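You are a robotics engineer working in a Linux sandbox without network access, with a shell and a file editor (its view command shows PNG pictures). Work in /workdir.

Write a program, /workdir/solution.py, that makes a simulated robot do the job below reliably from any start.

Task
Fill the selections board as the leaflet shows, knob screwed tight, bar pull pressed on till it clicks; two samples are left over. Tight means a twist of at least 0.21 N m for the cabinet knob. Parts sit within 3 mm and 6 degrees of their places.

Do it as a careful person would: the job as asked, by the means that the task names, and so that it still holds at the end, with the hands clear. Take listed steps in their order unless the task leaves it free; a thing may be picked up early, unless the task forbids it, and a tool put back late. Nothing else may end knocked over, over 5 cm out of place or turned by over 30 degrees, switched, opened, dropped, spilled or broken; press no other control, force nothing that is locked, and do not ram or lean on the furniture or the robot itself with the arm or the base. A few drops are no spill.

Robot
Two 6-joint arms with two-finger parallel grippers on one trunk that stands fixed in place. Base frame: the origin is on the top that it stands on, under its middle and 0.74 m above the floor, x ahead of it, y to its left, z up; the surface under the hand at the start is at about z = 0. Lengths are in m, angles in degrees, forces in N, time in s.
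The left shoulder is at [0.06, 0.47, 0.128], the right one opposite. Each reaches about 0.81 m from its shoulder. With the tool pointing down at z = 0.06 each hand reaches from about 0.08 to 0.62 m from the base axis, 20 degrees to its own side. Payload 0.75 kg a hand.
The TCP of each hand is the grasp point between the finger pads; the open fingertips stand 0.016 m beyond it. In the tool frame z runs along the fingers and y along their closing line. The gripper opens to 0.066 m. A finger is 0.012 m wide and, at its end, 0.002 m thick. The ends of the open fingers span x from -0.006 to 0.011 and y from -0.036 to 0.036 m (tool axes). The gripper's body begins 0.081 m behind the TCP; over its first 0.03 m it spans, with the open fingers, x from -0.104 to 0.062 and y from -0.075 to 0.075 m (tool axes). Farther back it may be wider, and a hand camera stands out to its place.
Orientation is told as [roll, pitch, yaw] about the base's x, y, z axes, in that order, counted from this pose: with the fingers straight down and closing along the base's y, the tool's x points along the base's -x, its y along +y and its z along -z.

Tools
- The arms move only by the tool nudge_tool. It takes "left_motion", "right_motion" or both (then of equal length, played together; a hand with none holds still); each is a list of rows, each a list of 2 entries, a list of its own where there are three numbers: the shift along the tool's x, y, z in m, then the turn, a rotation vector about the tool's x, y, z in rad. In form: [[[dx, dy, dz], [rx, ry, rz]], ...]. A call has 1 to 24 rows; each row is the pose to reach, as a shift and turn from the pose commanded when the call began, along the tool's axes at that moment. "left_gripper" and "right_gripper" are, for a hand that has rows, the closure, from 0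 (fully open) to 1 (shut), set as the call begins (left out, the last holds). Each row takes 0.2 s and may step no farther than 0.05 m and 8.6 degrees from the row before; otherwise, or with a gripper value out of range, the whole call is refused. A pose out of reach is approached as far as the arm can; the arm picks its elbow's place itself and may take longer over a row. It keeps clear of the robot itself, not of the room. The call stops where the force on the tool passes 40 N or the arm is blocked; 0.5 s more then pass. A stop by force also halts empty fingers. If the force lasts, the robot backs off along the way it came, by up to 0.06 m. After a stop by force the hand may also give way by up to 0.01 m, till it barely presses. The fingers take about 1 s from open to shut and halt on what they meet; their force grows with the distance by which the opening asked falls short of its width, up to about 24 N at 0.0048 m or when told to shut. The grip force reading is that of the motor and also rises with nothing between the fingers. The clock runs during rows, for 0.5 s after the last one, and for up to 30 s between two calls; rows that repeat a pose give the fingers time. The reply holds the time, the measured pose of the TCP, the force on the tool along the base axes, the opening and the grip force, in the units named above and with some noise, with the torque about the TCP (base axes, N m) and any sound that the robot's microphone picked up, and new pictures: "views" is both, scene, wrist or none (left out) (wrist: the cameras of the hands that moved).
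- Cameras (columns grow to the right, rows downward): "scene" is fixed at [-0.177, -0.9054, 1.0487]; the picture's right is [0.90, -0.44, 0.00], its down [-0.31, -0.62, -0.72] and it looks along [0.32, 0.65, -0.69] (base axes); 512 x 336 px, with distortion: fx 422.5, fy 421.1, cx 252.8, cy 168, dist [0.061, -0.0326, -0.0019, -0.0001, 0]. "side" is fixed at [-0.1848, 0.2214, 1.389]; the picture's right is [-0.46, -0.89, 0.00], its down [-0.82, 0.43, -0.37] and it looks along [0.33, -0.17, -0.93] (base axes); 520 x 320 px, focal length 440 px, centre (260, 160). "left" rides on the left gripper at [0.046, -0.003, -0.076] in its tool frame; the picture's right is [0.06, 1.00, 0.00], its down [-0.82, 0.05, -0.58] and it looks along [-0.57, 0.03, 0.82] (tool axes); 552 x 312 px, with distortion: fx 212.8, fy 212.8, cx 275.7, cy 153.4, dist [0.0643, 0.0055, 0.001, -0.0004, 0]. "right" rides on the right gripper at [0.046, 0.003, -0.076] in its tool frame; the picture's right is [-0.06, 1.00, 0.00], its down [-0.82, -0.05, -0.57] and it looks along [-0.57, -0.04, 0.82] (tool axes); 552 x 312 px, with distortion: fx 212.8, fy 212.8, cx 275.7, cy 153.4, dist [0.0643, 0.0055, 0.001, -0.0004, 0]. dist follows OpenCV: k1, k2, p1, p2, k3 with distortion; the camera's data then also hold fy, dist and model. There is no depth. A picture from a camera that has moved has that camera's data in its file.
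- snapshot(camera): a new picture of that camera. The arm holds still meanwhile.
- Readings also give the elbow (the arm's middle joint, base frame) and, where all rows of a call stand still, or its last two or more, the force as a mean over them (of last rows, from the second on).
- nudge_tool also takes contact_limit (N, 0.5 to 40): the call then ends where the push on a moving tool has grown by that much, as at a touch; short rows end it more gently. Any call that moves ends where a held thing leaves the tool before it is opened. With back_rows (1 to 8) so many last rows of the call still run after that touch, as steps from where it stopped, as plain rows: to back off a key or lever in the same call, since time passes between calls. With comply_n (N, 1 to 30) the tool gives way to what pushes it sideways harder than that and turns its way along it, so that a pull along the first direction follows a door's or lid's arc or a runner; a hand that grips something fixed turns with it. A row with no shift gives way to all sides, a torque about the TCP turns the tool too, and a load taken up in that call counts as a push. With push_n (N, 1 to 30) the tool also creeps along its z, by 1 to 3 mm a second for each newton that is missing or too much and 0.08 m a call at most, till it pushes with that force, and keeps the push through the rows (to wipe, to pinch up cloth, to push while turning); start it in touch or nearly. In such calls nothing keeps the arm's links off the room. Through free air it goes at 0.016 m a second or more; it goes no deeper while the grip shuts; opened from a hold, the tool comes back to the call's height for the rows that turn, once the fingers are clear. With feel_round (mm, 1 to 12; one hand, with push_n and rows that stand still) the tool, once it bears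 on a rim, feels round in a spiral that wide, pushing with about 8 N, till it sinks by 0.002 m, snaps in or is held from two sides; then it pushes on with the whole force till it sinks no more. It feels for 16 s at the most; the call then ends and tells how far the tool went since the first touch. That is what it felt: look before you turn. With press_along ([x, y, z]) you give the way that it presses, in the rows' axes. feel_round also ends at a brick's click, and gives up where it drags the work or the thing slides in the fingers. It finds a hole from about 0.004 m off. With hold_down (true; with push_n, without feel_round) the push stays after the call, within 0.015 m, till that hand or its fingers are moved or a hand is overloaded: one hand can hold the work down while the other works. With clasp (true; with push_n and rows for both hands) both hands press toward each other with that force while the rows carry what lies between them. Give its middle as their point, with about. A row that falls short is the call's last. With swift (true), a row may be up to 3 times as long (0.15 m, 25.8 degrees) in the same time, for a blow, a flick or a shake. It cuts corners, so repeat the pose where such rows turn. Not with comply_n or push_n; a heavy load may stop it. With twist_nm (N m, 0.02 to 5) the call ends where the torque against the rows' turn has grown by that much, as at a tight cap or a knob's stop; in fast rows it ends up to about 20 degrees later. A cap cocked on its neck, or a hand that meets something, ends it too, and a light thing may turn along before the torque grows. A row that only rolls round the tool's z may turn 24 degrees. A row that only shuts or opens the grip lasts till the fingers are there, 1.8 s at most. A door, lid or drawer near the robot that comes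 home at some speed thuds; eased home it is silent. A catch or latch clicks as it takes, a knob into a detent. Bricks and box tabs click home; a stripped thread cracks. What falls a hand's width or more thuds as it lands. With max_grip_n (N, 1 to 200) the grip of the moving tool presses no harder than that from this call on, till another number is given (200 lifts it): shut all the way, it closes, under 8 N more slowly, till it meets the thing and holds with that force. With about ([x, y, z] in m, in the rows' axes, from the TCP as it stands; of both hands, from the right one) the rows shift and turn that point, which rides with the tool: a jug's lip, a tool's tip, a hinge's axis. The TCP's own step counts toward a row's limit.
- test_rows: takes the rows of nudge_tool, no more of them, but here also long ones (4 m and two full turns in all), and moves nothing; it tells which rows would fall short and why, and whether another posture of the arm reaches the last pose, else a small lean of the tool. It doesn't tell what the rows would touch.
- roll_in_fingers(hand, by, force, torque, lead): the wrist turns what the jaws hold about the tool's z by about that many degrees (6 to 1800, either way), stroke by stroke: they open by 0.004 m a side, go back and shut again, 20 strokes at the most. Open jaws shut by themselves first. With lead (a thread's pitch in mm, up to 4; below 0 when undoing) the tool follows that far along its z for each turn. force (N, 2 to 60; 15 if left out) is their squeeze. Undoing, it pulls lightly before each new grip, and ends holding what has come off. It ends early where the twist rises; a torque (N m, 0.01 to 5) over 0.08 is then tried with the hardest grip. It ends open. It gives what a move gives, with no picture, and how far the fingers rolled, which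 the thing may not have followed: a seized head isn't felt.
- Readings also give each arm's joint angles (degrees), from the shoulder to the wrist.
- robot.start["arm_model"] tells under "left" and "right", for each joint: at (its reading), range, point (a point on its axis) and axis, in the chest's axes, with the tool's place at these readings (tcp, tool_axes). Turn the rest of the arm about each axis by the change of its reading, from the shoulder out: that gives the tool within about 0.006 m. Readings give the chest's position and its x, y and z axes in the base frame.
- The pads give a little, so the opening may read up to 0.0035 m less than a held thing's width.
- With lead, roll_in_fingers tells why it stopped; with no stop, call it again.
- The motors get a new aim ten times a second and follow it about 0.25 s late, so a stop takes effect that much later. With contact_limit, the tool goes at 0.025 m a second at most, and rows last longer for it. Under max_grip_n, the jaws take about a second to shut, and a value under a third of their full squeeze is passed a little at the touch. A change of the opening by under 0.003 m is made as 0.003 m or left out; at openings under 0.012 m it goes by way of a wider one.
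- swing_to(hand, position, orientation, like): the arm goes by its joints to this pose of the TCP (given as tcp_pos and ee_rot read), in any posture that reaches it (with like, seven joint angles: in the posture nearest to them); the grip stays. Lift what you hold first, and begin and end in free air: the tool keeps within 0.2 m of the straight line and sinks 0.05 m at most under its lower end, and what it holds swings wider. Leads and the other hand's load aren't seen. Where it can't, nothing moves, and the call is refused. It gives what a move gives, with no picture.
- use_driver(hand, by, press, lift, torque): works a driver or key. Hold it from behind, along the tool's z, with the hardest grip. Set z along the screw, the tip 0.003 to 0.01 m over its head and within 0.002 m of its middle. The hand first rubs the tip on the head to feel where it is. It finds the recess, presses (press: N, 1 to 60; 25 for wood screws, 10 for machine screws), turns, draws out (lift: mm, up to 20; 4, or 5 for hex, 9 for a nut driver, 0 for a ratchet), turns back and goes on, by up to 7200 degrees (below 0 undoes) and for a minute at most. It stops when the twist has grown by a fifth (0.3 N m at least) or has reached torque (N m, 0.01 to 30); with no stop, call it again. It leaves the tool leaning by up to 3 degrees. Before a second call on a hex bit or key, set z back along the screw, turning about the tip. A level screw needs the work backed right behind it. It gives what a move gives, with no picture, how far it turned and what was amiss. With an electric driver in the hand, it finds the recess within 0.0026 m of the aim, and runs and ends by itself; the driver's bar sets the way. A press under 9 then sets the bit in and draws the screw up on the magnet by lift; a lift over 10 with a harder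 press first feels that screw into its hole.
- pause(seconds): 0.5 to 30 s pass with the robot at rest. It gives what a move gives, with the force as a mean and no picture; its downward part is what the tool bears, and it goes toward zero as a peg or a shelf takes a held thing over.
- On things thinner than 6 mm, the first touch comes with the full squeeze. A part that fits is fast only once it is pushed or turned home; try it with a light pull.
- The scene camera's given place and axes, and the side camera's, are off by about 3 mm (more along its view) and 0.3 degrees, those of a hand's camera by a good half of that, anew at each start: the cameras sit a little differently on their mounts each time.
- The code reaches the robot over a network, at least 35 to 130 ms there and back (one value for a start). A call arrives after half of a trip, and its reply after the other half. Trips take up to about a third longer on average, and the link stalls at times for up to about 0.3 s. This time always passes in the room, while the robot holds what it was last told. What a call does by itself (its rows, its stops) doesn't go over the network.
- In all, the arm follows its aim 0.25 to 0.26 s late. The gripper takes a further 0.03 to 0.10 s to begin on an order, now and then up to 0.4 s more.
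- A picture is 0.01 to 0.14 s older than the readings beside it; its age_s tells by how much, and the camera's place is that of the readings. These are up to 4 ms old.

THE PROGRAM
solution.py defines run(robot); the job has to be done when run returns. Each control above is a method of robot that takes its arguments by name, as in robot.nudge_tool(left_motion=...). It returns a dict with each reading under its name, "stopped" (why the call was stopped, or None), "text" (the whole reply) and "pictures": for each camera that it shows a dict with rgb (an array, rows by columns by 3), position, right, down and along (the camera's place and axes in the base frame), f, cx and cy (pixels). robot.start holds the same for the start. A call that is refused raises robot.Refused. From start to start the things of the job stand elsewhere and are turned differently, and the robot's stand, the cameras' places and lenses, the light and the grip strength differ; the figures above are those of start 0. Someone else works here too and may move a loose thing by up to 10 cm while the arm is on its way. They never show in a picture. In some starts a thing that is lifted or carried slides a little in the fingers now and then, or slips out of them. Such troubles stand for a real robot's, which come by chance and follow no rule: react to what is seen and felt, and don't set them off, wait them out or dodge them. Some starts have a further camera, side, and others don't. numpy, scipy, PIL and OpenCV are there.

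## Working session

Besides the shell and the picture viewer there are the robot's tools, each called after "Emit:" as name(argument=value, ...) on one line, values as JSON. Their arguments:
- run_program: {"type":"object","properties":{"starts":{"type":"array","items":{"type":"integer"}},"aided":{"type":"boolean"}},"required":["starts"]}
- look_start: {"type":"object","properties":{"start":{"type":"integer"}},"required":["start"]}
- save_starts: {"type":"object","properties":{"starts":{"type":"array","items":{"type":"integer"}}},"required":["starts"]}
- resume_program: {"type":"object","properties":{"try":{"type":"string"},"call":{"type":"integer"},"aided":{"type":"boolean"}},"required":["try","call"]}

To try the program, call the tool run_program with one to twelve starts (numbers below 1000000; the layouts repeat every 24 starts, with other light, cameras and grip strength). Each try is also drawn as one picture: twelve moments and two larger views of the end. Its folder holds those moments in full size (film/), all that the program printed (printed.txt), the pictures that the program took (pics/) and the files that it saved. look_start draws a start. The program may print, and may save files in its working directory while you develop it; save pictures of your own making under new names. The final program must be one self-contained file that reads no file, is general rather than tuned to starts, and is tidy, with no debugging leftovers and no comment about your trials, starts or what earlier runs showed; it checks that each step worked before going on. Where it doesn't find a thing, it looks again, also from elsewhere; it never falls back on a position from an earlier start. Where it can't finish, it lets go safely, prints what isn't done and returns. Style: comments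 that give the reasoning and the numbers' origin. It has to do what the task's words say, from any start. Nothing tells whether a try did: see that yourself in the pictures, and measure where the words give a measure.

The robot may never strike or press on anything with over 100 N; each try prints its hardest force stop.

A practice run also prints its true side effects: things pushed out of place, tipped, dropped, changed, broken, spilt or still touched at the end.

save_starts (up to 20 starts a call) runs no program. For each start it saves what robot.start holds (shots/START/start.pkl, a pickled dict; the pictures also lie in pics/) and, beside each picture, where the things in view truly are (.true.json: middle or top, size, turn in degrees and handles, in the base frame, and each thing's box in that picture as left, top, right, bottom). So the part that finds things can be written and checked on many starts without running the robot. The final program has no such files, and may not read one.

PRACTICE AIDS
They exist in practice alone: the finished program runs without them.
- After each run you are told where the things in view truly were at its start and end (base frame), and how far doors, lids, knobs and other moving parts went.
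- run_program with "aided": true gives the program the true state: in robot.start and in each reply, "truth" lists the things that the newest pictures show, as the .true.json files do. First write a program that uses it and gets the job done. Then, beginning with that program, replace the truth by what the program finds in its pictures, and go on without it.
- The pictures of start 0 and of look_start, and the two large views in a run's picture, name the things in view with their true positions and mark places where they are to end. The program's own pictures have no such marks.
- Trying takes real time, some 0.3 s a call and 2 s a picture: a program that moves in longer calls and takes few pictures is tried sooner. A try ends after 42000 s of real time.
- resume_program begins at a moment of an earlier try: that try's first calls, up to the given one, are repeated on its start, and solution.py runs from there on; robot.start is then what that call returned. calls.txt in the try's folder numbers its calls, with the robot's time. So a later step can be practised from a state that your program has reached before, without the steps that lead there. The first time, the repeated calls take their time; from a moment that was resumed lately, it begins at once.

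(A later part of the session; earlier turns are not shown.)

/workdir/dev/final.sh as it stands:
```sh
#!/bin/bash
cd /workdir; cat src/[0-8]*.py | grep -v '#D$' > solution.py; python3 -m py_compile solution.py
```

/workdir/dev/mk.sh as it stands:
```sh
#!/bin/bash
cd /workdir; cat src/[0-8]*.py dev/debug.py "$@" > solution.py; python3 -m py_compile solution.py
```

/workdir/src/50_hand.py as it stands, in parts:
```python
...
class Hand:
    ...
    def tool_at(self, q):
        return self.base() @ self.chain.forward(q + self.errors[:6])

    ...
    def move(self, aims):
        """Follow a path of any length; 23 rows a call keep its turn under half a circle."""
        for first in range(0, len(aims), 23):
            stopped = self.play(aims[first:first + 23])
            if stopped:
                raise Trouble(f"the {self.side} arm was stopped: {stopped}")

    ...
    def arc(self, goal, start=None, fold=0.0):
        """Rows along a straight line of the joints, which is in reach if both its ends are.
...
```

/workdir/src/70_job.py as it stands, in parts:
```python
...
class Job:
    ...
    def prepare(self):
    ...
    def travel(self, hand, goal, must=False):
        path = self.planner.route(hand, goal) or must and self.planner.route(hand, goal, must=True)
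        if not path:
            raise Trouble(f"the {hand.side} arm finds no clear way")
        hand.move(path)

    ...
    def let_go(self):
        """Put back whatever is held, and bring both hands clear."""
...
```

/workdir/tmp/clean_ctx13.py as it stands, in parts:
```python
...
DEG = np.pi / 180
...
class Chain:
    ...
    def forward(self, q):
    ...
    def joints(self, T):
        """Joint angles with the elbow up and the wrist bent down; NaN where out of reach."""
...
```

Emit:
resume_program(try="053_start238", call=287, aided=true)

```text
start 238: the program ran to its end; ended at 453 s after 2 calls; force stops 0; side effects: granite sample is still touched; picture: runs/058_start238/film.png
truly, at the start (base frame, m): oak flooring sample middle [0.491, 0.298, 0.01], turned 87.0 degrees; walnut flooring sample middle [0.436, 0.162, 0.01], turned -95.0 degrees; marble counter sample middle [0.176, 0.356, 0.01], turned -96.0 degrees; granite counter sample middle [0.138, 0.143, 0.01], turned -27.0 degrees; teal hexagon tile middle [0.473, -0.086, 0.009], turned -179.0 degrees; orange hexagon tile middle [0.187, -0.484, 0.009], turned -25.0 degrees; green paint puck middle [0.033, -0.336, 0.009], turned -162.0 degrees; blue paint puck middle [0.326, -0.539, 0.009], turned 149.0 degrees; yellow paint puck middle [0.331, -0.439, 0.009], turned -130.0 degrees; knob backplate middle [0.443, -0.332, 0.005], turned 144.0 degrees; cabinet knob middle [0.115, -0.274, 0.015], turned -133.0 degrees; bar pull middle [0.421, -0.461, 0.007], turned 170.0 degrees; ash flooring sample middle [0.36, 0.25, 0.01], turned -90.0 degrees; selections board middle [0.305, -0.06, 0.023], turned -90.0 degrees; selections leaflet middle [0.621, -0.024, 0.133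], turned -90.0 degrees
truly, at the end (base frame, m): oak flooring sample middle [0.345, 0.075, 0.022], turned 90.0 degrees; walnut flooring sample middle [0.345, 0.008, 0.022], turned -90.0 degrees; marble counter sample middle [0.377, -0.061, 0.022], turned 0.0 degrees; granite counter sample middle [0.313, -0.06, 0.023], turned 90.0 degrees; teal hexagon tile middle [0.473, -0.086, 0.009], turned -179.0 degrees; orange hexagon tile middle [0.187, -0.484, 0.009], turned -25.0 degrees; green paint puck middle [0.033, -0.336, 0.009], turned -162.0 degrees; blue paint puck middle [0.326, -0.539, 0.009], turned 149.0 degrees; yellow paint puck middle [0.331, -0.439, 0.009], turned -130.0 degrees; knob backplate middle [0.443, -0.332, 0.005], turned 144.0 degrees; cabinet knob middle [0.115, -0.274, 0.015], turned -133.0 degrees; bar pull middle [0.421, -0.461, 0.007], turned 170.0 degrees; selections board middle [0.305, -0.06, 0.023], turned -90.0 degrees; pink paint puck middle [0.222, -0.36, 0.009], turned -90.0 degrees; selections leaflet middle [0.621, -0.024, 0.133], turned -90.0 degrees; ash flooring sample middle [0.36, 0.25, 0.01], turned -90.0 degrees
width 0.0442
calls 0 t 0
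```

```bash
cd /workdir && cat > tmp/stretch.py <<'E'
def run0(robot):
    job=Job(robot)
    for h in job.hands: h.adrift=True
    job.let_go();print('let go without planner',[h.adrift for h in job.hands])
    job.prepare()
    for h in job.hands:
        for q in ([63.3,59.1,18.5,-3.2,101,150.6],[63.3,62,12.5,-3.2,104,150.6],[70,60,14,5,100,60]):
            T=h.chain.forward(np.array(q)*DEG);high=np.array(q)*DEG-[0,8*DEG,-12*DEG,0,4*DEG,0]
            job.travel(h,h.tool_at(high),True);h.move(h.arc(h.tool_at(np.array(q)*DEG)))
            h.command=h.read;h.adrift=True;before=h.read[:3,3].round(3),(h.chain.joints(h.read)/DEG).round()
            try: job.let_go();print(h.side,*before,'ok',h.adrift,h.read[:3,3].round(3))
            except Trouble as e: print(h.side,*before,'TROUBLE',e)
E
dev/mk.sh tmp/stretch.py
```

```text
(no output)
```

Emit:
run_program(starts=[238], aided=true)

```text
start 238: the program ran to its end; ended at 231 s after 152 calls; force stops 0; side effects: none; picture: runs/059_start238/film.png
truly, at the start (base frame, m): oak flooring sample middle [0.491, 0.298, 0.01], turned 87.0 degrees; walnut flooring sample middle [0.436, 0.162, 0.01], turned -95.0 degrees; marble counter sample middle [0.176, 0.356, 0.01], turned -96.0 degrees; granite counter sample middle [0.138, 0.143, 0.01], turned -27.0 degrees; teal hexagon tile middle [0.473, -0.086, 0.009], turned -179.0 degrees; orange hexagon tile middle [0.187, -0.484, 0.009], turned -25.0 degrees; green paint puck middle [0.033, -0.336, 0.009], turned -162.0 degrees; blue paint puck middle [0.326, -0.539, 0.009], turned 149.0 degrees; yellow paint puck middle [0.331, -0.439, 0.009], turned -130.0 degrees; knob backplate middle [0.443, -0.332, 0.005], turned 144.0 degrees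; cabinet knob middle [0.115, -0.274, 0.015], turned -133.0 degrees; bar pull middle [0.421, -0.461, 0.007], turned 170.0 degrees; ash flooring sample middle [0.36, 0.25, 0.01], turned -90.0 degrees; selections board middle [0.305, -0.06, 0.023], turned -90.0 degrees; selections leaflet middle [0.621, -0.024, 0.133], turned -90.0 degrees
truly, at the end (base frame, m): oak flooring sample middle [0.491, 0.298, 0.01], turned 87.0 degrees; walnut flooring sample middle [0.436, 0.162, 0.01], turned -95.0 degrees; marble counter sample middle [0.176, 0.356, 0.01], turned -96.0 degrees; granite counter sample middle [0.138, 0.143, 0.01], turned -27.0 degrees; teal hexagon tile middle [0.473, -0.086, 0.009], turned -179.0 degrees; orange hexagon tile middle [0.187, -0.484, 0.009], turned -25.0 degrees; green paint puck middle [0.033, -0.336, 0.009], turned -162.0 degrees; blue paint puck middle [0.326, -0.539, 0.009], turned 149.0 degrees; yellow paint puck middle [0.331, -0.439, 0.009], turned -130.0 degrees; knob backplate middle [0.443, -0.332, 0.005], turned 144.0 degrees; cabinet knob middle [0.115, -0.274, 0.015], turned -133.0 degrees; bar pull middle [0.421, -0.461, 0.007], turned 170.0 degrees; ash flooring sample middle [0.36, 0.25, 0.01], turned -90.0 degrees; porch column middle [0.428, 0.745, 0.024], turned -90.0 degrees; selections board middle [0.305, -0.06, 0.023], turned -90.0 degrees; porch column middle [0.472, 0.745, 0.024], turned -90.0 degrees
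let go without planner [False, False]
left [ 0.33 -0.04  0.09] [ 63.  57.  25.  -3.  98. 150.] ok False [0.34 0.43 0.24]
left [ 0.33 -0.05  0.09] [ 63.  60.  17.  -3. 102. 151.] ok False [0.34 0.43 0.24]
left [ 0.25 -0.1   0.1 ] [ 70.  60.  15.   5. 100.  60.] ok False [0.34 0.43 0.24]
right [0.33 0.05 0.09] [ 63.  60.  17.  -3. 102. 150.] ok False [ 0.34 -0.41  0.24]
right [0.33 0.05 0.09] [ 63.  59.  20.  -3. 101. 150.] ok False [ 0.34 -0.41  0.24]
right [0.25 0.1  0.1 ] [ 70.  61.  15.   5. 100.  60.] ok False [ 0.34 -0.41  0.24]
calls 152 t 230.5
```

```bash
cd /workdir && dev/final.sh && cp solution.py tmp/clean_ctx13b.py && rm -rf tmp/src_ctx13b && cp -r src tmp/src_ctx13b && md5sum solution.py; awk 'length>110{print FILENAME": "FNR}' solution.py; grep -nE "#D|[^.]log\(|truth|DATA|pickle" solution.py; diff tmp/clean_ctx13.py solution.py | grep -c '^[<>]'
```

```text
1feaa9bfa5ed58834ffc26b4924fb0f6  solution.py
35
```

Emit:
run_program(starts=[240,241,242,243,244,245,246,247])

```text
start 240: the program ran to its end; ended at 1504 s after 794 calls; force stops 0; side effects: none; picture: runs/060_start240/film.png
truly, at the start (base frame, m): oak flooring sample middle [0.467, 0.389, 0.01], turned 93.0 degrees; walnut flooring sample middle [0.329, 0.212, 0.01], turned -92.0 degrees; marble counter sample middle [0.243, 0.337, 0.01], turned 102.0 degrees; granite counter sample middle [0.221, 0.249, 0.01], turned 84.0 degrees; teal hexagon tile middle [0.299, -0.309, 0.009], turned -155.0 degrees; orange hexagon tile middle [0.193, -0.435, 0.009], turned -36.0 degrees; green paint puck middle [0.301, -0.422, 0.009], turned -17.0 degrees; blue paint puck middle [0.151, -0.107, 0.009], turned 67.0 degrees; yellow paint puck middle [0.096, -0.282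, 0.009], turned 169.0 degrees; knob backplate middle [0.46, -0.318, 0.005], turned 104.0 degrees; cabinet knob middle [0.237, -0.226, 0.015], turned -81.0 degrees; bar pull middle [0.381, -0.417, 0.007], turned 0.0 degrees; selections board middle [0.305, -0.01, 0.023], turned -90.0 degrees; ash flooring sample middle [0.36, 0.3, 0.01], turned -90.0 degrees; pink paint puck middle [0.222, -0.31, 0.009], turned -90.0 degrees; selections leaflet middle [0.606, -0.007, 0.133], turned -87.0 degrees
truly, at the end (base frame, m): oak flooring sample middle [0.344, 0.125, 0.022], turned 90.0 degrees; walnut flooring sample middle [0.344, 0.058, 0.022], turned -90.0 degrees; marble counter sample middle [0.377, -0.011, 0.022], turned 180.0 degrees; granite counter sample middle [0.312, -0.01, 0.022], turned 180.0 degrees; teal hexagon tile middle [0.237, 0.125, 0.021], turned 90.0 degrees; orange hexagon tile middle [0.237, 0.058, 0.021], turned 150.0 degrees; green paint puck middle [0.236, -0.022, 0.021], turned -18.0 degrees; blue paint puck middle [0.237, -0.082, 0.021], turned 112.0 degrees; yellow paint puck middle [0.237, -0.142, 0.021], turned -146.0 degrees; knob backplate middle [0.344, -0.106, 0.03], turned -151.0 degrees; cabinet knob middle [0.345, -0.105, 0.05], turned -18.0 degrees; bar pull middle [0.345, -0.156, 0.047], turned -90.0 degrees; ash flooring sample middle [0.36, 0.3, 0.01], turned -90.0 degrees; pink paint puck middle [0.222, -0.31, 0.009], turned -90.0 degrees; porch column middle [0.428, 0.795, 0.024], turned -90.0 degrees
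The board is filled.

start 241: the program ran to its end; ended at 1557 s after 844 calls; force stops 0; side effects: none; picture: runs/060_start241/film.png
truly, at the start (base frame, m): oak flooring sample middle [0.286, 0.391, 0.01], turned -102.0 degrees; walnut flooring sample middle [0.254, 0.169, 0.01], turned -73.0 degrees; marble counter sample middle [0.094, 0.326, 0.01], turned -19.0 degrees; granite counter sample middle [0.099, 0.228, 0.01], turned 3.0 degrees; teal hexagon tile middle [0.101, -0.34, 0.009], turned 1.0 degrees; orange hexagon tile middle [0.043, -0.108, 0.009], turned -94.0 degrees; green paint puck middle [0.259, -0.281, 0.009], turned -125.0 degrees; blue paint puck middle [0.231, -0.498, 0.009], turned -92.0 degrees; yellow paint puck middle [0.538, -0.368, 0.009], turned 132.0 degrees; knob backplate middle [0.232, -0.569, 0.005], turned 161.0 degrees; cabinet knob middle [0.393, -0.301, 0.015], turned 91.0 degrees; bar pull middle [0.33, -0.397, 0.007], turned -66.0 degrees; selections leaflet middle [0.501, -0.002, 0.133], turned -85.0 degrees; selections board middle [0.255, -0.06, 0.023], turned -90.0 degrees; ash flooring sample middle [0.31, 0.25, 0.01], turned -90.0 degrees; pink paint puck middle [0.172, -0.36, 0.009], turned -90.0 degrees
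truly, at the end (base frame, m): oak flooring sample middle [0.294, 0.075, 0.022], turned -90.0 degrees; walnut flooring sample middle [0.295, 0.008, 0.022], turned 90.0 degrees; marble counter sample middle [0.327, -0.06, 0.022], turned -180.0 degrees; granite counter sample middle [0.263, -0.06, 0.022], turned -90.0 degrees; teal hexagon tile middle [0.187, 0.075, 0.021], turned 150.0 degrees; orange hexagon tile middle [0.187, 0.009, 0.021], turned -90.0 degrees; green paint puck middle [0.187, -0.072, 0.021], turned 161.0 degrees; blue paint puck middle [0.187, -0.132, 0.021], turned 28.0 degrees; yellow paint puck middle [0.187, -0.191, 0.021], turned -106.0 degrees; knob backplate middle [0.295, -0.154, 0.03], turned -69.0 degrees; cabinet knob middle [0.295, -0.155, 0.049], turned -125.0 degrees; bar pull middle [0.295, -0.206, 0.047], turned 90.0 degrees; pink paint puck middle [0.172, -0.36, 0.009], turned -90.0 degrees; ash flooring sample middle [0.31, 0.25, 0.01], turned -90.0 degrees; selections board middle [0.255, -0.06, 0.023], turned -90.0 degrees
backplate: the backplate is not where it was
The board is filled.

start 242: the program ran to its end; ended at 2397 s after 1337 calls; force stops 0; side effects: none; picture: runs/060_start242/film.png
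truly, at the start (base frame, m): oak flooring sample middle [0.519, 0.462, 0.01], turned -89.0 degrees; walnut flooring sample middle [0.344, 0.283, 0.01], turned -94.0 degrees; marble counter sample middle [0.229, 0.447, 0.01], turned -46.0 degrees; granite counter sample middle [0.218, 0.324, 0.01], turned -137.0 degrees; teal hexagon tile middle [0.109, -0.196, 0.009], turned 135.0 degrees; orange hexagon tile middle [0.316, -0.211, 0.009], turned 38.0 degrees; green paint puck middle [0.13, -0.298, 0.009], turned 146.0 degrees; blue paint puck middle [0.379, -0.332, 0.009], turned 71.0 degrees; yellow paint puck middle [0.574, -0.294, 0.009], turned 56.0 degrees; knob backplate middle [0.482, -0.439, 0.005], turned -18.0 degrees; cabinet knob middle [0.311, -0.33, 0.015], turned -19.0 degrees; bar pull middle [0.459, -0.25, 0.007], turned -71.0 degrees; selections board middle [0.305, 0.04, 0.023], turned -90.0 degrees; pink paint puck middle [0.222, -0.26, 0.009], turned -90.0 degrees; selections leaflet middle [0.56, 0.072, 0.133], turned -83.0 degrees; ash flooring sample middle [0.36, 0.35, 0.01], turned -90.0 degrees
truly, at the end (base frame, m): oak flooring sample middle [0.345, 0.175, 0.022], turned -90.0 degrees; walnut flooring sample middle [0.345, 0.108, 0.022], turned 90.0 degrees; marble counter sample middle [0.377, 0.04, 0.022], turned 90.0 degrees; granite counter sample middle [0.313, 0.04, 0.022], turned -90.0 degrees; teal hexagon tile middle [0.237, 0.175, 0.021], turned -90.0 degrees; orange hexagon tile middle [0.237, 0.109, 0.021], turned -90.0 degrees; green paint puck middle [0.237, 0.027, 0.021], turned -110.0 degrees; blue paint puck middle [0.237, -0.031, 0.021], turned 101.0 degrees; yellow paint puck middle [0.237, -0.091, 0.021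], turned -125.0 degrees; knob backplate middle [0.344, -0.054, 0.03], turned 29.0 degrees; cabinet knob middle [0.345, -0.055, 0.05], turned 142.0 degrees; bar pull middle [0.345, -0.106, 0.047], turned 90.0 degrees; ash flooring sample middle [0.36, 0.35, 0.01], turned -90.0 degrees; pink paint puck middle [0.222, -0.26, 0.009], turned -90.0 degrees; selections leaflet middle [0.56, 0.072, 0.133], turned -83.0 degrees
teal: the teal has slipped out of the fingers
backplate: the backplate has slipped out of the fingers
backplate: the backplate is not where it was
knob: the knob has slipped out of the fingers
The board is filled.

start 243: the program ran to its end; ended at 1531 s after 829 calls; force stops 0; side effects: none; picture: runs/060_start243/film.png
truly, at the start (base frame, m): oak flooring sample middle [0.316, 0.403, 0.01], turned 8.0 degrees; walnut flooring sample middle [0.267, 0.223, 0.01], turned -102.0 degrees; marble counter sample middle [0.213, 0.378, 0.01], turned -156.0 degrees; granite counter sample middle [0.046, 0.195, 0.01], turned 163.0 degrees; teal hexagon tile middle [0.355, -0.293, 0.009], turned 91.0 degrees; orange hexagon tile middle [0.481, -0.388, 0.009], turned 4.0 degrees; green paint puck middle [0.387, -0.385, 0.009], turned 30.0 degrees; blue paint puck middle [0.312, -0.437, 0.009], turned -15.0 degrees; yellow paint puck middle [0.473, 0.031, 0.009], turned -145.0 degrees; knob backplate middle [0.194, -0.413, 0.005], turned 147.0 degrees; cabinet knob middle [0.22, -0.227, 0.015], turned -136.0 degrees; bar pull middle [0.482, -0.293, 0.007], turned -113.0 degrees; selections board middle [0.305, -0.01, 0.023], turned -90.0 degrees; pink paint puck middle [0.222, -0.31, 0.009], turned -90.0 degrees; selections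 leaflet middle [0.619, 0.037, 0.133], turned -88.0 degrees; ash flooring sample middle [0.36, 0.3, 0.01], turned -90.0 degrees
truly, at the end (base frame, m): oak flooring sample middle [0.345, 0.124, 0.022], turned 90.0 degrees; walnut flooring sample middle [0.345, 0.058, 0.022], turned -90.0 degrees; marble counter sample middle [0.378, -0.011, 0.022], turned 0.0 degrees; granite counter sample middle [0.313, -0.01, 0.022], turned -90.0 degrees; teal hexagon tile middle [0.237, 0.125, 0.021], turned -30.0 degrees; orange hexagon tile middle [0.237, 0.059, 0.021], turned -30.0 degrees; green paint puck middle [0.237, -0.022, 0.021], turned 14.0 degrees; blue paint puck middle [0.237, -0.081, 0.021], turned 31.0 degrees; yellow paint puck middle [0.237, -0.142, 0.021], turned 87.0 degrees; knob backplate middle [0.345, -0.105, 0.03], turned -92.0 degrees; cabinet knob middle [0.345, -0.105, 0.05], turned -73.0 degrees; bar pull middle [0.345, -0.156, 0.047], turned 90.0 degrees; ash flooring sample middle [0.36, 0.3, 0.01], turned -90.0 degrees; pink paint puck middle [0.222, -0.31, 0.009], turned -90.0 degrees
The board is filled.

start 244: the program ran to its end; ended at 1381 s after 762 calls; force stops 0; side effects: none; picture: runs/060_start244/film.png
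truly, at the start (base frame, m): oak flooring sample middle [0.245, 0.454, 0.01], turned 58.0 degrees; walnut flooring sample middle [0.34, 0.226, 0.01], turned -102.0 degrees; marble counter sample middle [0.23, 0.32, 0.01], turned -130.0 degrees; granite counter sample middle [0.138, 0.099, 0.01], turned 49.0 degrees; teal hexagon tile middle [0.306, -0.256, 0.009], turned 123.0 degrees; orange hexagon tile middle [0.474, -0.37, 0.009], turned 15.0 degrees; green paint puck middle [0.37, -0.361, 0.009], turned -173.0 degrees; blue paint puck middle [0.098, -0.048, 0.009], turned 106.0 degrees; yellow paint puck middle [0.46, -0.124, 0.009], turned 174.0 degrees; knob backplate middle [0.102, -0.136, 0.005], turned 32.0 degrees; cabinet knob middle [0.249, -0.399, 0.015], turned 178.0 degrees; bar pull middle [0.019, -0.191, 0.007], turned 20.0 degrees; selections board middle [0.305, -0.01, 0.023], turned -90.0 degrees; ash flooring sample middle [0.36, 0.3, 0.01], turned -90.0 degrees; pink paint puck middle [0.222, -0.31, 0.009], turned -90.0 degrees; selections leaflet middle [0.605, 0.045, 0.133], turned -93.0 degrees
truly, at the end (base frame, m): oak flooring sample middle [0.345, 0.124, 0.022], turned 90.0 degrees; walnut flooring sample middle [0.345, 0.058, 0.022], turned -90.0 degrees; marble counter sample middle [0.377, -0.011, 0.022], turned 0.0 degrees; granite counter sample middle [0.313, -0.01, 0.022], turned 90.0 degrees; teal hexagon tile middle [0.237, 0.125, 0.021], turned -29.0 degrees; orange hexagon tile middle [0.237, 0.058, 0.021], turned -30.0 degrees; green paint puck middle [0.237, -0.022, 0.021], turned -39.0 degrees; blue paint puck middle [0.237, -0.083, 0.021], turned -119.0 degrees; yellow paint puck middle [0.237, -0.142, 0.021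], turned 128.0 degrees; knob backplate middle [0.345, -0.106, 0.03], turned 63.0 degrees; cabinet knob middle [0.345, -0.105, 0.05], turned -57.0 degrees; bar pull middle [0.345, -0.156, 0.047], turned -90.0 degrees; ash flooring sample middle [0.36, 0.3, 0.01], turned -90.0 degrees; pink paint puck middle [0.222, -0.31, 0.009], turned -90.0 degrees
The board is filled.

start 245: the program ran to its end; ended at 1563 s after 845 calls; force stops 0; side effects: none; picture: runs/060_start245/film.png
truly, at the start (base frame, m): oak flooring sample middle [0.505, 0.291, 0.01], turned -93.0 degrees; walnut flooring sample middle [0.344, 0.219, 0.01], turned -92.0 degrees; marble counter sample middle [0.273, 0.384, 0.01], turned -71.0 degrees; granite counter sample middle [0.116, 0.219, 0.01], turned 14.0 degrees; teal hexagon tile middle [0.548, -0.295, 0.009], turned -79.0 degrees; orange hexagon tile middle [0.449, -0.263, 0.009], turned 92.0 degrees; green paint puck middle [0.053, -0.219, 0.009], turned 26.0 degrees; blue paint puck middle [0.039, -0.108, 0.009], turned 42.0 degrees; yellow paint puck middle [0.136, -0.118, 0.009], turned -98.0 degrees; knob backplate middle [0.316, -0.278, 0.005], turned 19.0 degrees; cabinet knob middle [0.314, -0.339, 0.015], turned 151.0 degrees; bar pull middle [0.23, -0.487, 0.007], turned 145.0 degrees; selections board middle [0.305, -0.01, 0.023], turned -90.0 degrees; ash flooring sample middle [0.36, 0.3, 0.01], turned -90.0 degrees; pink paint puck middle [0.222, -0.31, 0.009], turned -90.0 degrees; selections leaflet middle [0.61, -0.004, 0.133], turned -92.0 degrees
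truly, at the end (base frame, m): oak flooring sample middle [0.345, 0.125, 0.022], turned 90.0 degrees; walnut flooring sample middle [0.345, 0.058, 0.022], turned -90.0 degrees; marble counter sample middle [0.377, -0.01, 0.022], turned 0.0 degrees; granite counter sample middle [0.313, -0.01, 0.022], turned 90.0 degrees; teal hexagon tile middle [0.237, 0.126, 0.021], turned -90.0 degrees; orange hexagon tile middle [0.237, 0.059, 0.021], turned -30.0 degrees; green paint puck middle [0.237, -0.021, 0.021], turned -61.0 degrees; blue paint puck middle [0.237, -0.082, 0.021], turned -139.0 degrees; yellow paint puck middle [0.237, -0.141, 0.021], turned -8.0 degrees; knob backplate middle [0.345, -0.105, 0.03], turned 64.0 degrees; cabinet knob middle [0.345, -0.105, 0.05], turned -101.0 degrees; bar pull middle [0.345, -0.156, 0.047], turned -90.0 degrees; ash flooring sample middle [0.36, 0.3, 0.01], turned -90.0 degrees; pink paint puck middle [0.222, -0.31, 0.009], turned -90.0 degrees
pull: the pull has slipped out of the fingers
The board is filled.

start 246: the program ran to its end; ended at 1350 s after 733 calls; force stops 0; side effects: none; picture: runs/060_start246/film.png
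truly, at the start (base frame, m): oak flooring sample middle [0.212, 0.329, 0.01], turned 22.0 degrees; walnut flooring sample middle [0.276, 0.226, 0.01], turned -95.0 degrees; marble counter sample middle [0.119, 0.296, 0.01], turned 169.0 degrees; granite counter sample middle [0.106, 0.184, 0.01], turned -69.0 degrees; teal hexagon tile middle [0.346, -0.296, 0.009], turned 153.0 degrees; orange hexagon tile middle [0.534, -0.374, 0.009], turned -77.0 degrees; green paint puck middle [0.526, -0.243, 0.009], turned 92.0 degrees; blue paint puck middle [0.155, -0.365, 0.009], turned -18.0 degrees; yellow paint puck middle [0.185, -0.239, 0.009], turned 114.0 degrees; knob backplate middle [0.232, -0.4, 0.005], turned 148.0 degrees; cabinet knob middle [0.094, -0.139, 0.015], turned -41.0 degrees; bar pull middle [0.426, -0.482, 0.007], turned -4.0 degrees; pink paint puck middle [0.222, -0.31, 0.009], turned -90.0 degrees; selections board middle [0.305, -0.01, 0.023], turned -90.0 degrees; selections leaflet middle [0.577, 0.07, 0.133], turned -77.0 degrees; ash flooring sample middle [0.36, 0.3, 0.01], turned -90.0 degrees
truly, at the end (base frame, m): oak flooring sample middle [0.346, 0.124, 0.022], turned 90.0 degrees; walnut flooring sample middle [0.345, 0.058, 0.022], turned -90.0 degrees; marble counter sample middle [0.377, -0.011, 0.022], turned 0.0 degrees; granite counter sample middle [0.313, -0.01, 0.022], turned 0.0 degrees; teal hexagon tile middle [0.237, 0.125, 0.021], turned 30.0 degrees; orange hexagon tile middle [0.237, 0.059, 0.021], turned -90.0 degrees; green paint puck middle [0.237, -0.022, 0.021], turned 137.0 degrees; blue paint puck middle [0.237, -0.083, 0.021], turned 58.0 degrees; yellow paint puck middle [0.237, -0.142, 0.021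], turned 176.0 degrees; knob backplate middle [0.345, -0.106, 0.03], turned -152.0 degrees; cabinet knob middle [0.345, -0.105, 0.05], turned 36.0 degrees; bar pull middle [0.345, -0.156, 0.047], turned -90.0 degrees; ash flooring sample middle [0.36, 0.3, 0.01], turned -90.0 degrees; pink paint puck middle [0.222, -0.31, 0.009], turned -90.0 degrees; selections leaflet middle [0.577, 0.07, 0.133], turned -77.0 degrees
The board is filled.

start 247: the program ran to its end; ended at 1826 s after 1036 calls; force stops 0; side effects: none; picture: runs/060_start247/film.png
truly, at the start (base frame, m): oak flooring sample middle [0.296, 0.427, 0.01], turned -53.0 degrees; walnut flooring sample middle [0.394, 0.225, 0.01], turned -88.0 degrees; marble counter sample middle [0.1, 0.218, 0.01], turned 129.0 degrees; granite counter sample middle [0.206, 0.229, 0.01], turned -105.0 degrees; teal hexagon tile middle [0.039, -0.092, 0.009], turned 127.0 degrees; orange hexagon tile middle [0.411, -0.495, 0.009], turned -100.0 degrees; green paint puck middle [0.314, -0.444, 0.009], turned 163.0 degrees; blue paint puck middle [0.082, -0.32, 0.009], turned 153.0 degrees; yellow paint puck middle [0.491, -0.286, 0.009], turned -173.0 degrees; knob backplate middle [0.135, -0.005, 0.005], turned 41.0 degrees; cabinet knob middle [0.464, -0.035, 0.015], turned -22.0 degrees; bar pull middle [0.505, -0.2, 0.007], turned -109.0 degrees; selections board middle [0.305, -0.01, 0.023], turned -90.0 degrees; ash flooring sample middle [0.36, 0.3, 0.01], turned -90.0 degrees; selections leaflet middle [0.611, 0.064, 0.133], turned -91.0 degrees; pink paint puck middle [0.222, -0.31, 0.009], turned -90.0 degrees
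truly, at the end (base frame, m): oak flooring sample middle [0.345, 0.125, 0.022], turned -90.0 degrees; walnut flooring sample middle [0.345, 0.058, 0.022], turned -90.0 degrees; marble counter sample middle [0.377, -0.01, 0.022], turned -90.0 degrees; granite counter sample middle [0.313, -0.01, 0.022], turned 0.0 degrees; teal hexagon tile middle [0.237, 0.126, 0.021], turned 30.0 degrees; orange hexagon tile middle [0.237, 0.058, 0.021], turned -150.0 degrees; green paint puck middle [0.237, -0.021, 0.021], turned -63.0 degrees; blue paint puck middle [0.238, -0.082, 0.021], turned -161.0 degrees; yellow paint puck middle [0.237, -0.141, 0.021], turned -53.0 degrees; knob backplate middle [0.345, -0.105, 0.03], turned 133.0 degrees; cabinet knob middle [0.345, -0.105, 0.05], turned 154.0 degrees; bar pull middle [0.345, -0.156, 0.047], turned -90.0 degrees; ash flooring sample middle [0.36, 0.3, 0.01], turned -90.0 degrees; pink paint puck middle [0.222, -0.31, 0.009], turned -90.0 degrees
oak: the oak is not where it was
knob: the knob has slipped out of the fingers
The board is filled.
```

```bash
cd /workdir && md5sum solution.py tmp/clean_ctx13b.py && cat dev/chk.py | head -30; ls runs/060_start242 runs/060_start242/film | tr '\n' ' '
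```

```text
1feaa9bfa5ed58834ffc26b4924fb0f6  solution.py
1feaa9bfa5ed58834ffc26b4924fb0f6  tmp/clean_ctx13b.py
# chk.py RUN: printed text of each try of a run
import sys,glob
for r in sorted(glob.glob(f'/workdir/runs/{sys.argv[1]}_start*')): print(r.split('/')[-1],open(r+'/printed.txt').read().replace('\n',' | '))
runs/060_start242: calls.txt film film.png pics printed.txt solution.py  runs/060_start242/film: 00_0s.png 01_49s.png 02_104s.png 03_220s.png 04_354s.png 05_554s.png 06_804s.png 07_994s.png 08_1226s.png 09_1590s.png 10_1959s.png 11_2397s.png 
```

View /workdir/runs/060_start242/film.png

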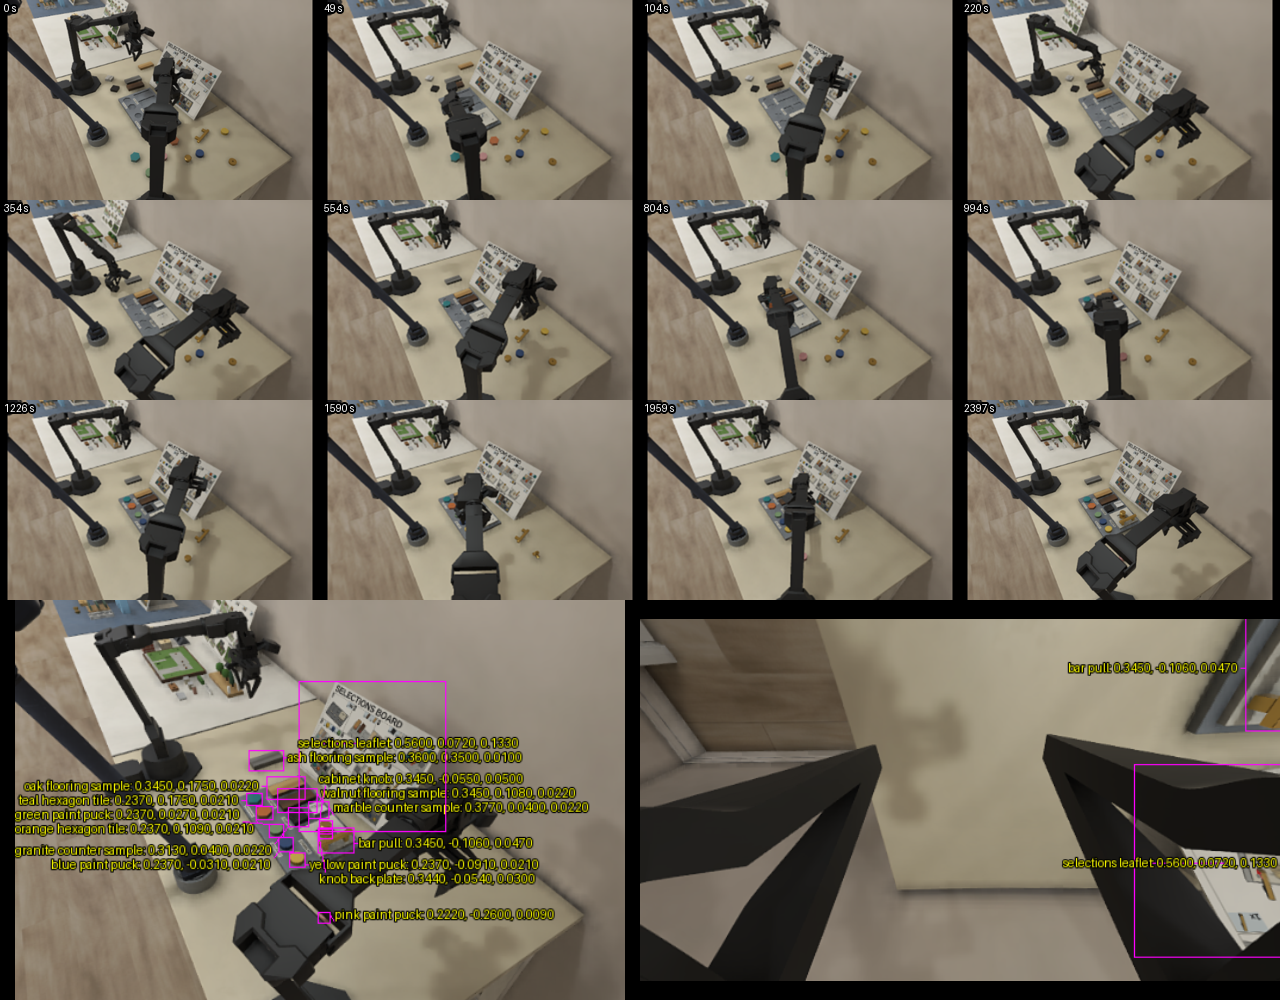

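```bash
cd /workdir && md5sum solution.py tmp/clean_ctx13b.py && wc -l solution.py
```

```text
1feaa9bfa5ed58834ffc26b4924fb0f6  solution.py
1feaa9bfa5ed58834ffc26b4924fb0f6  tmp/clean_ctx13b.py
2361 solution.py
```

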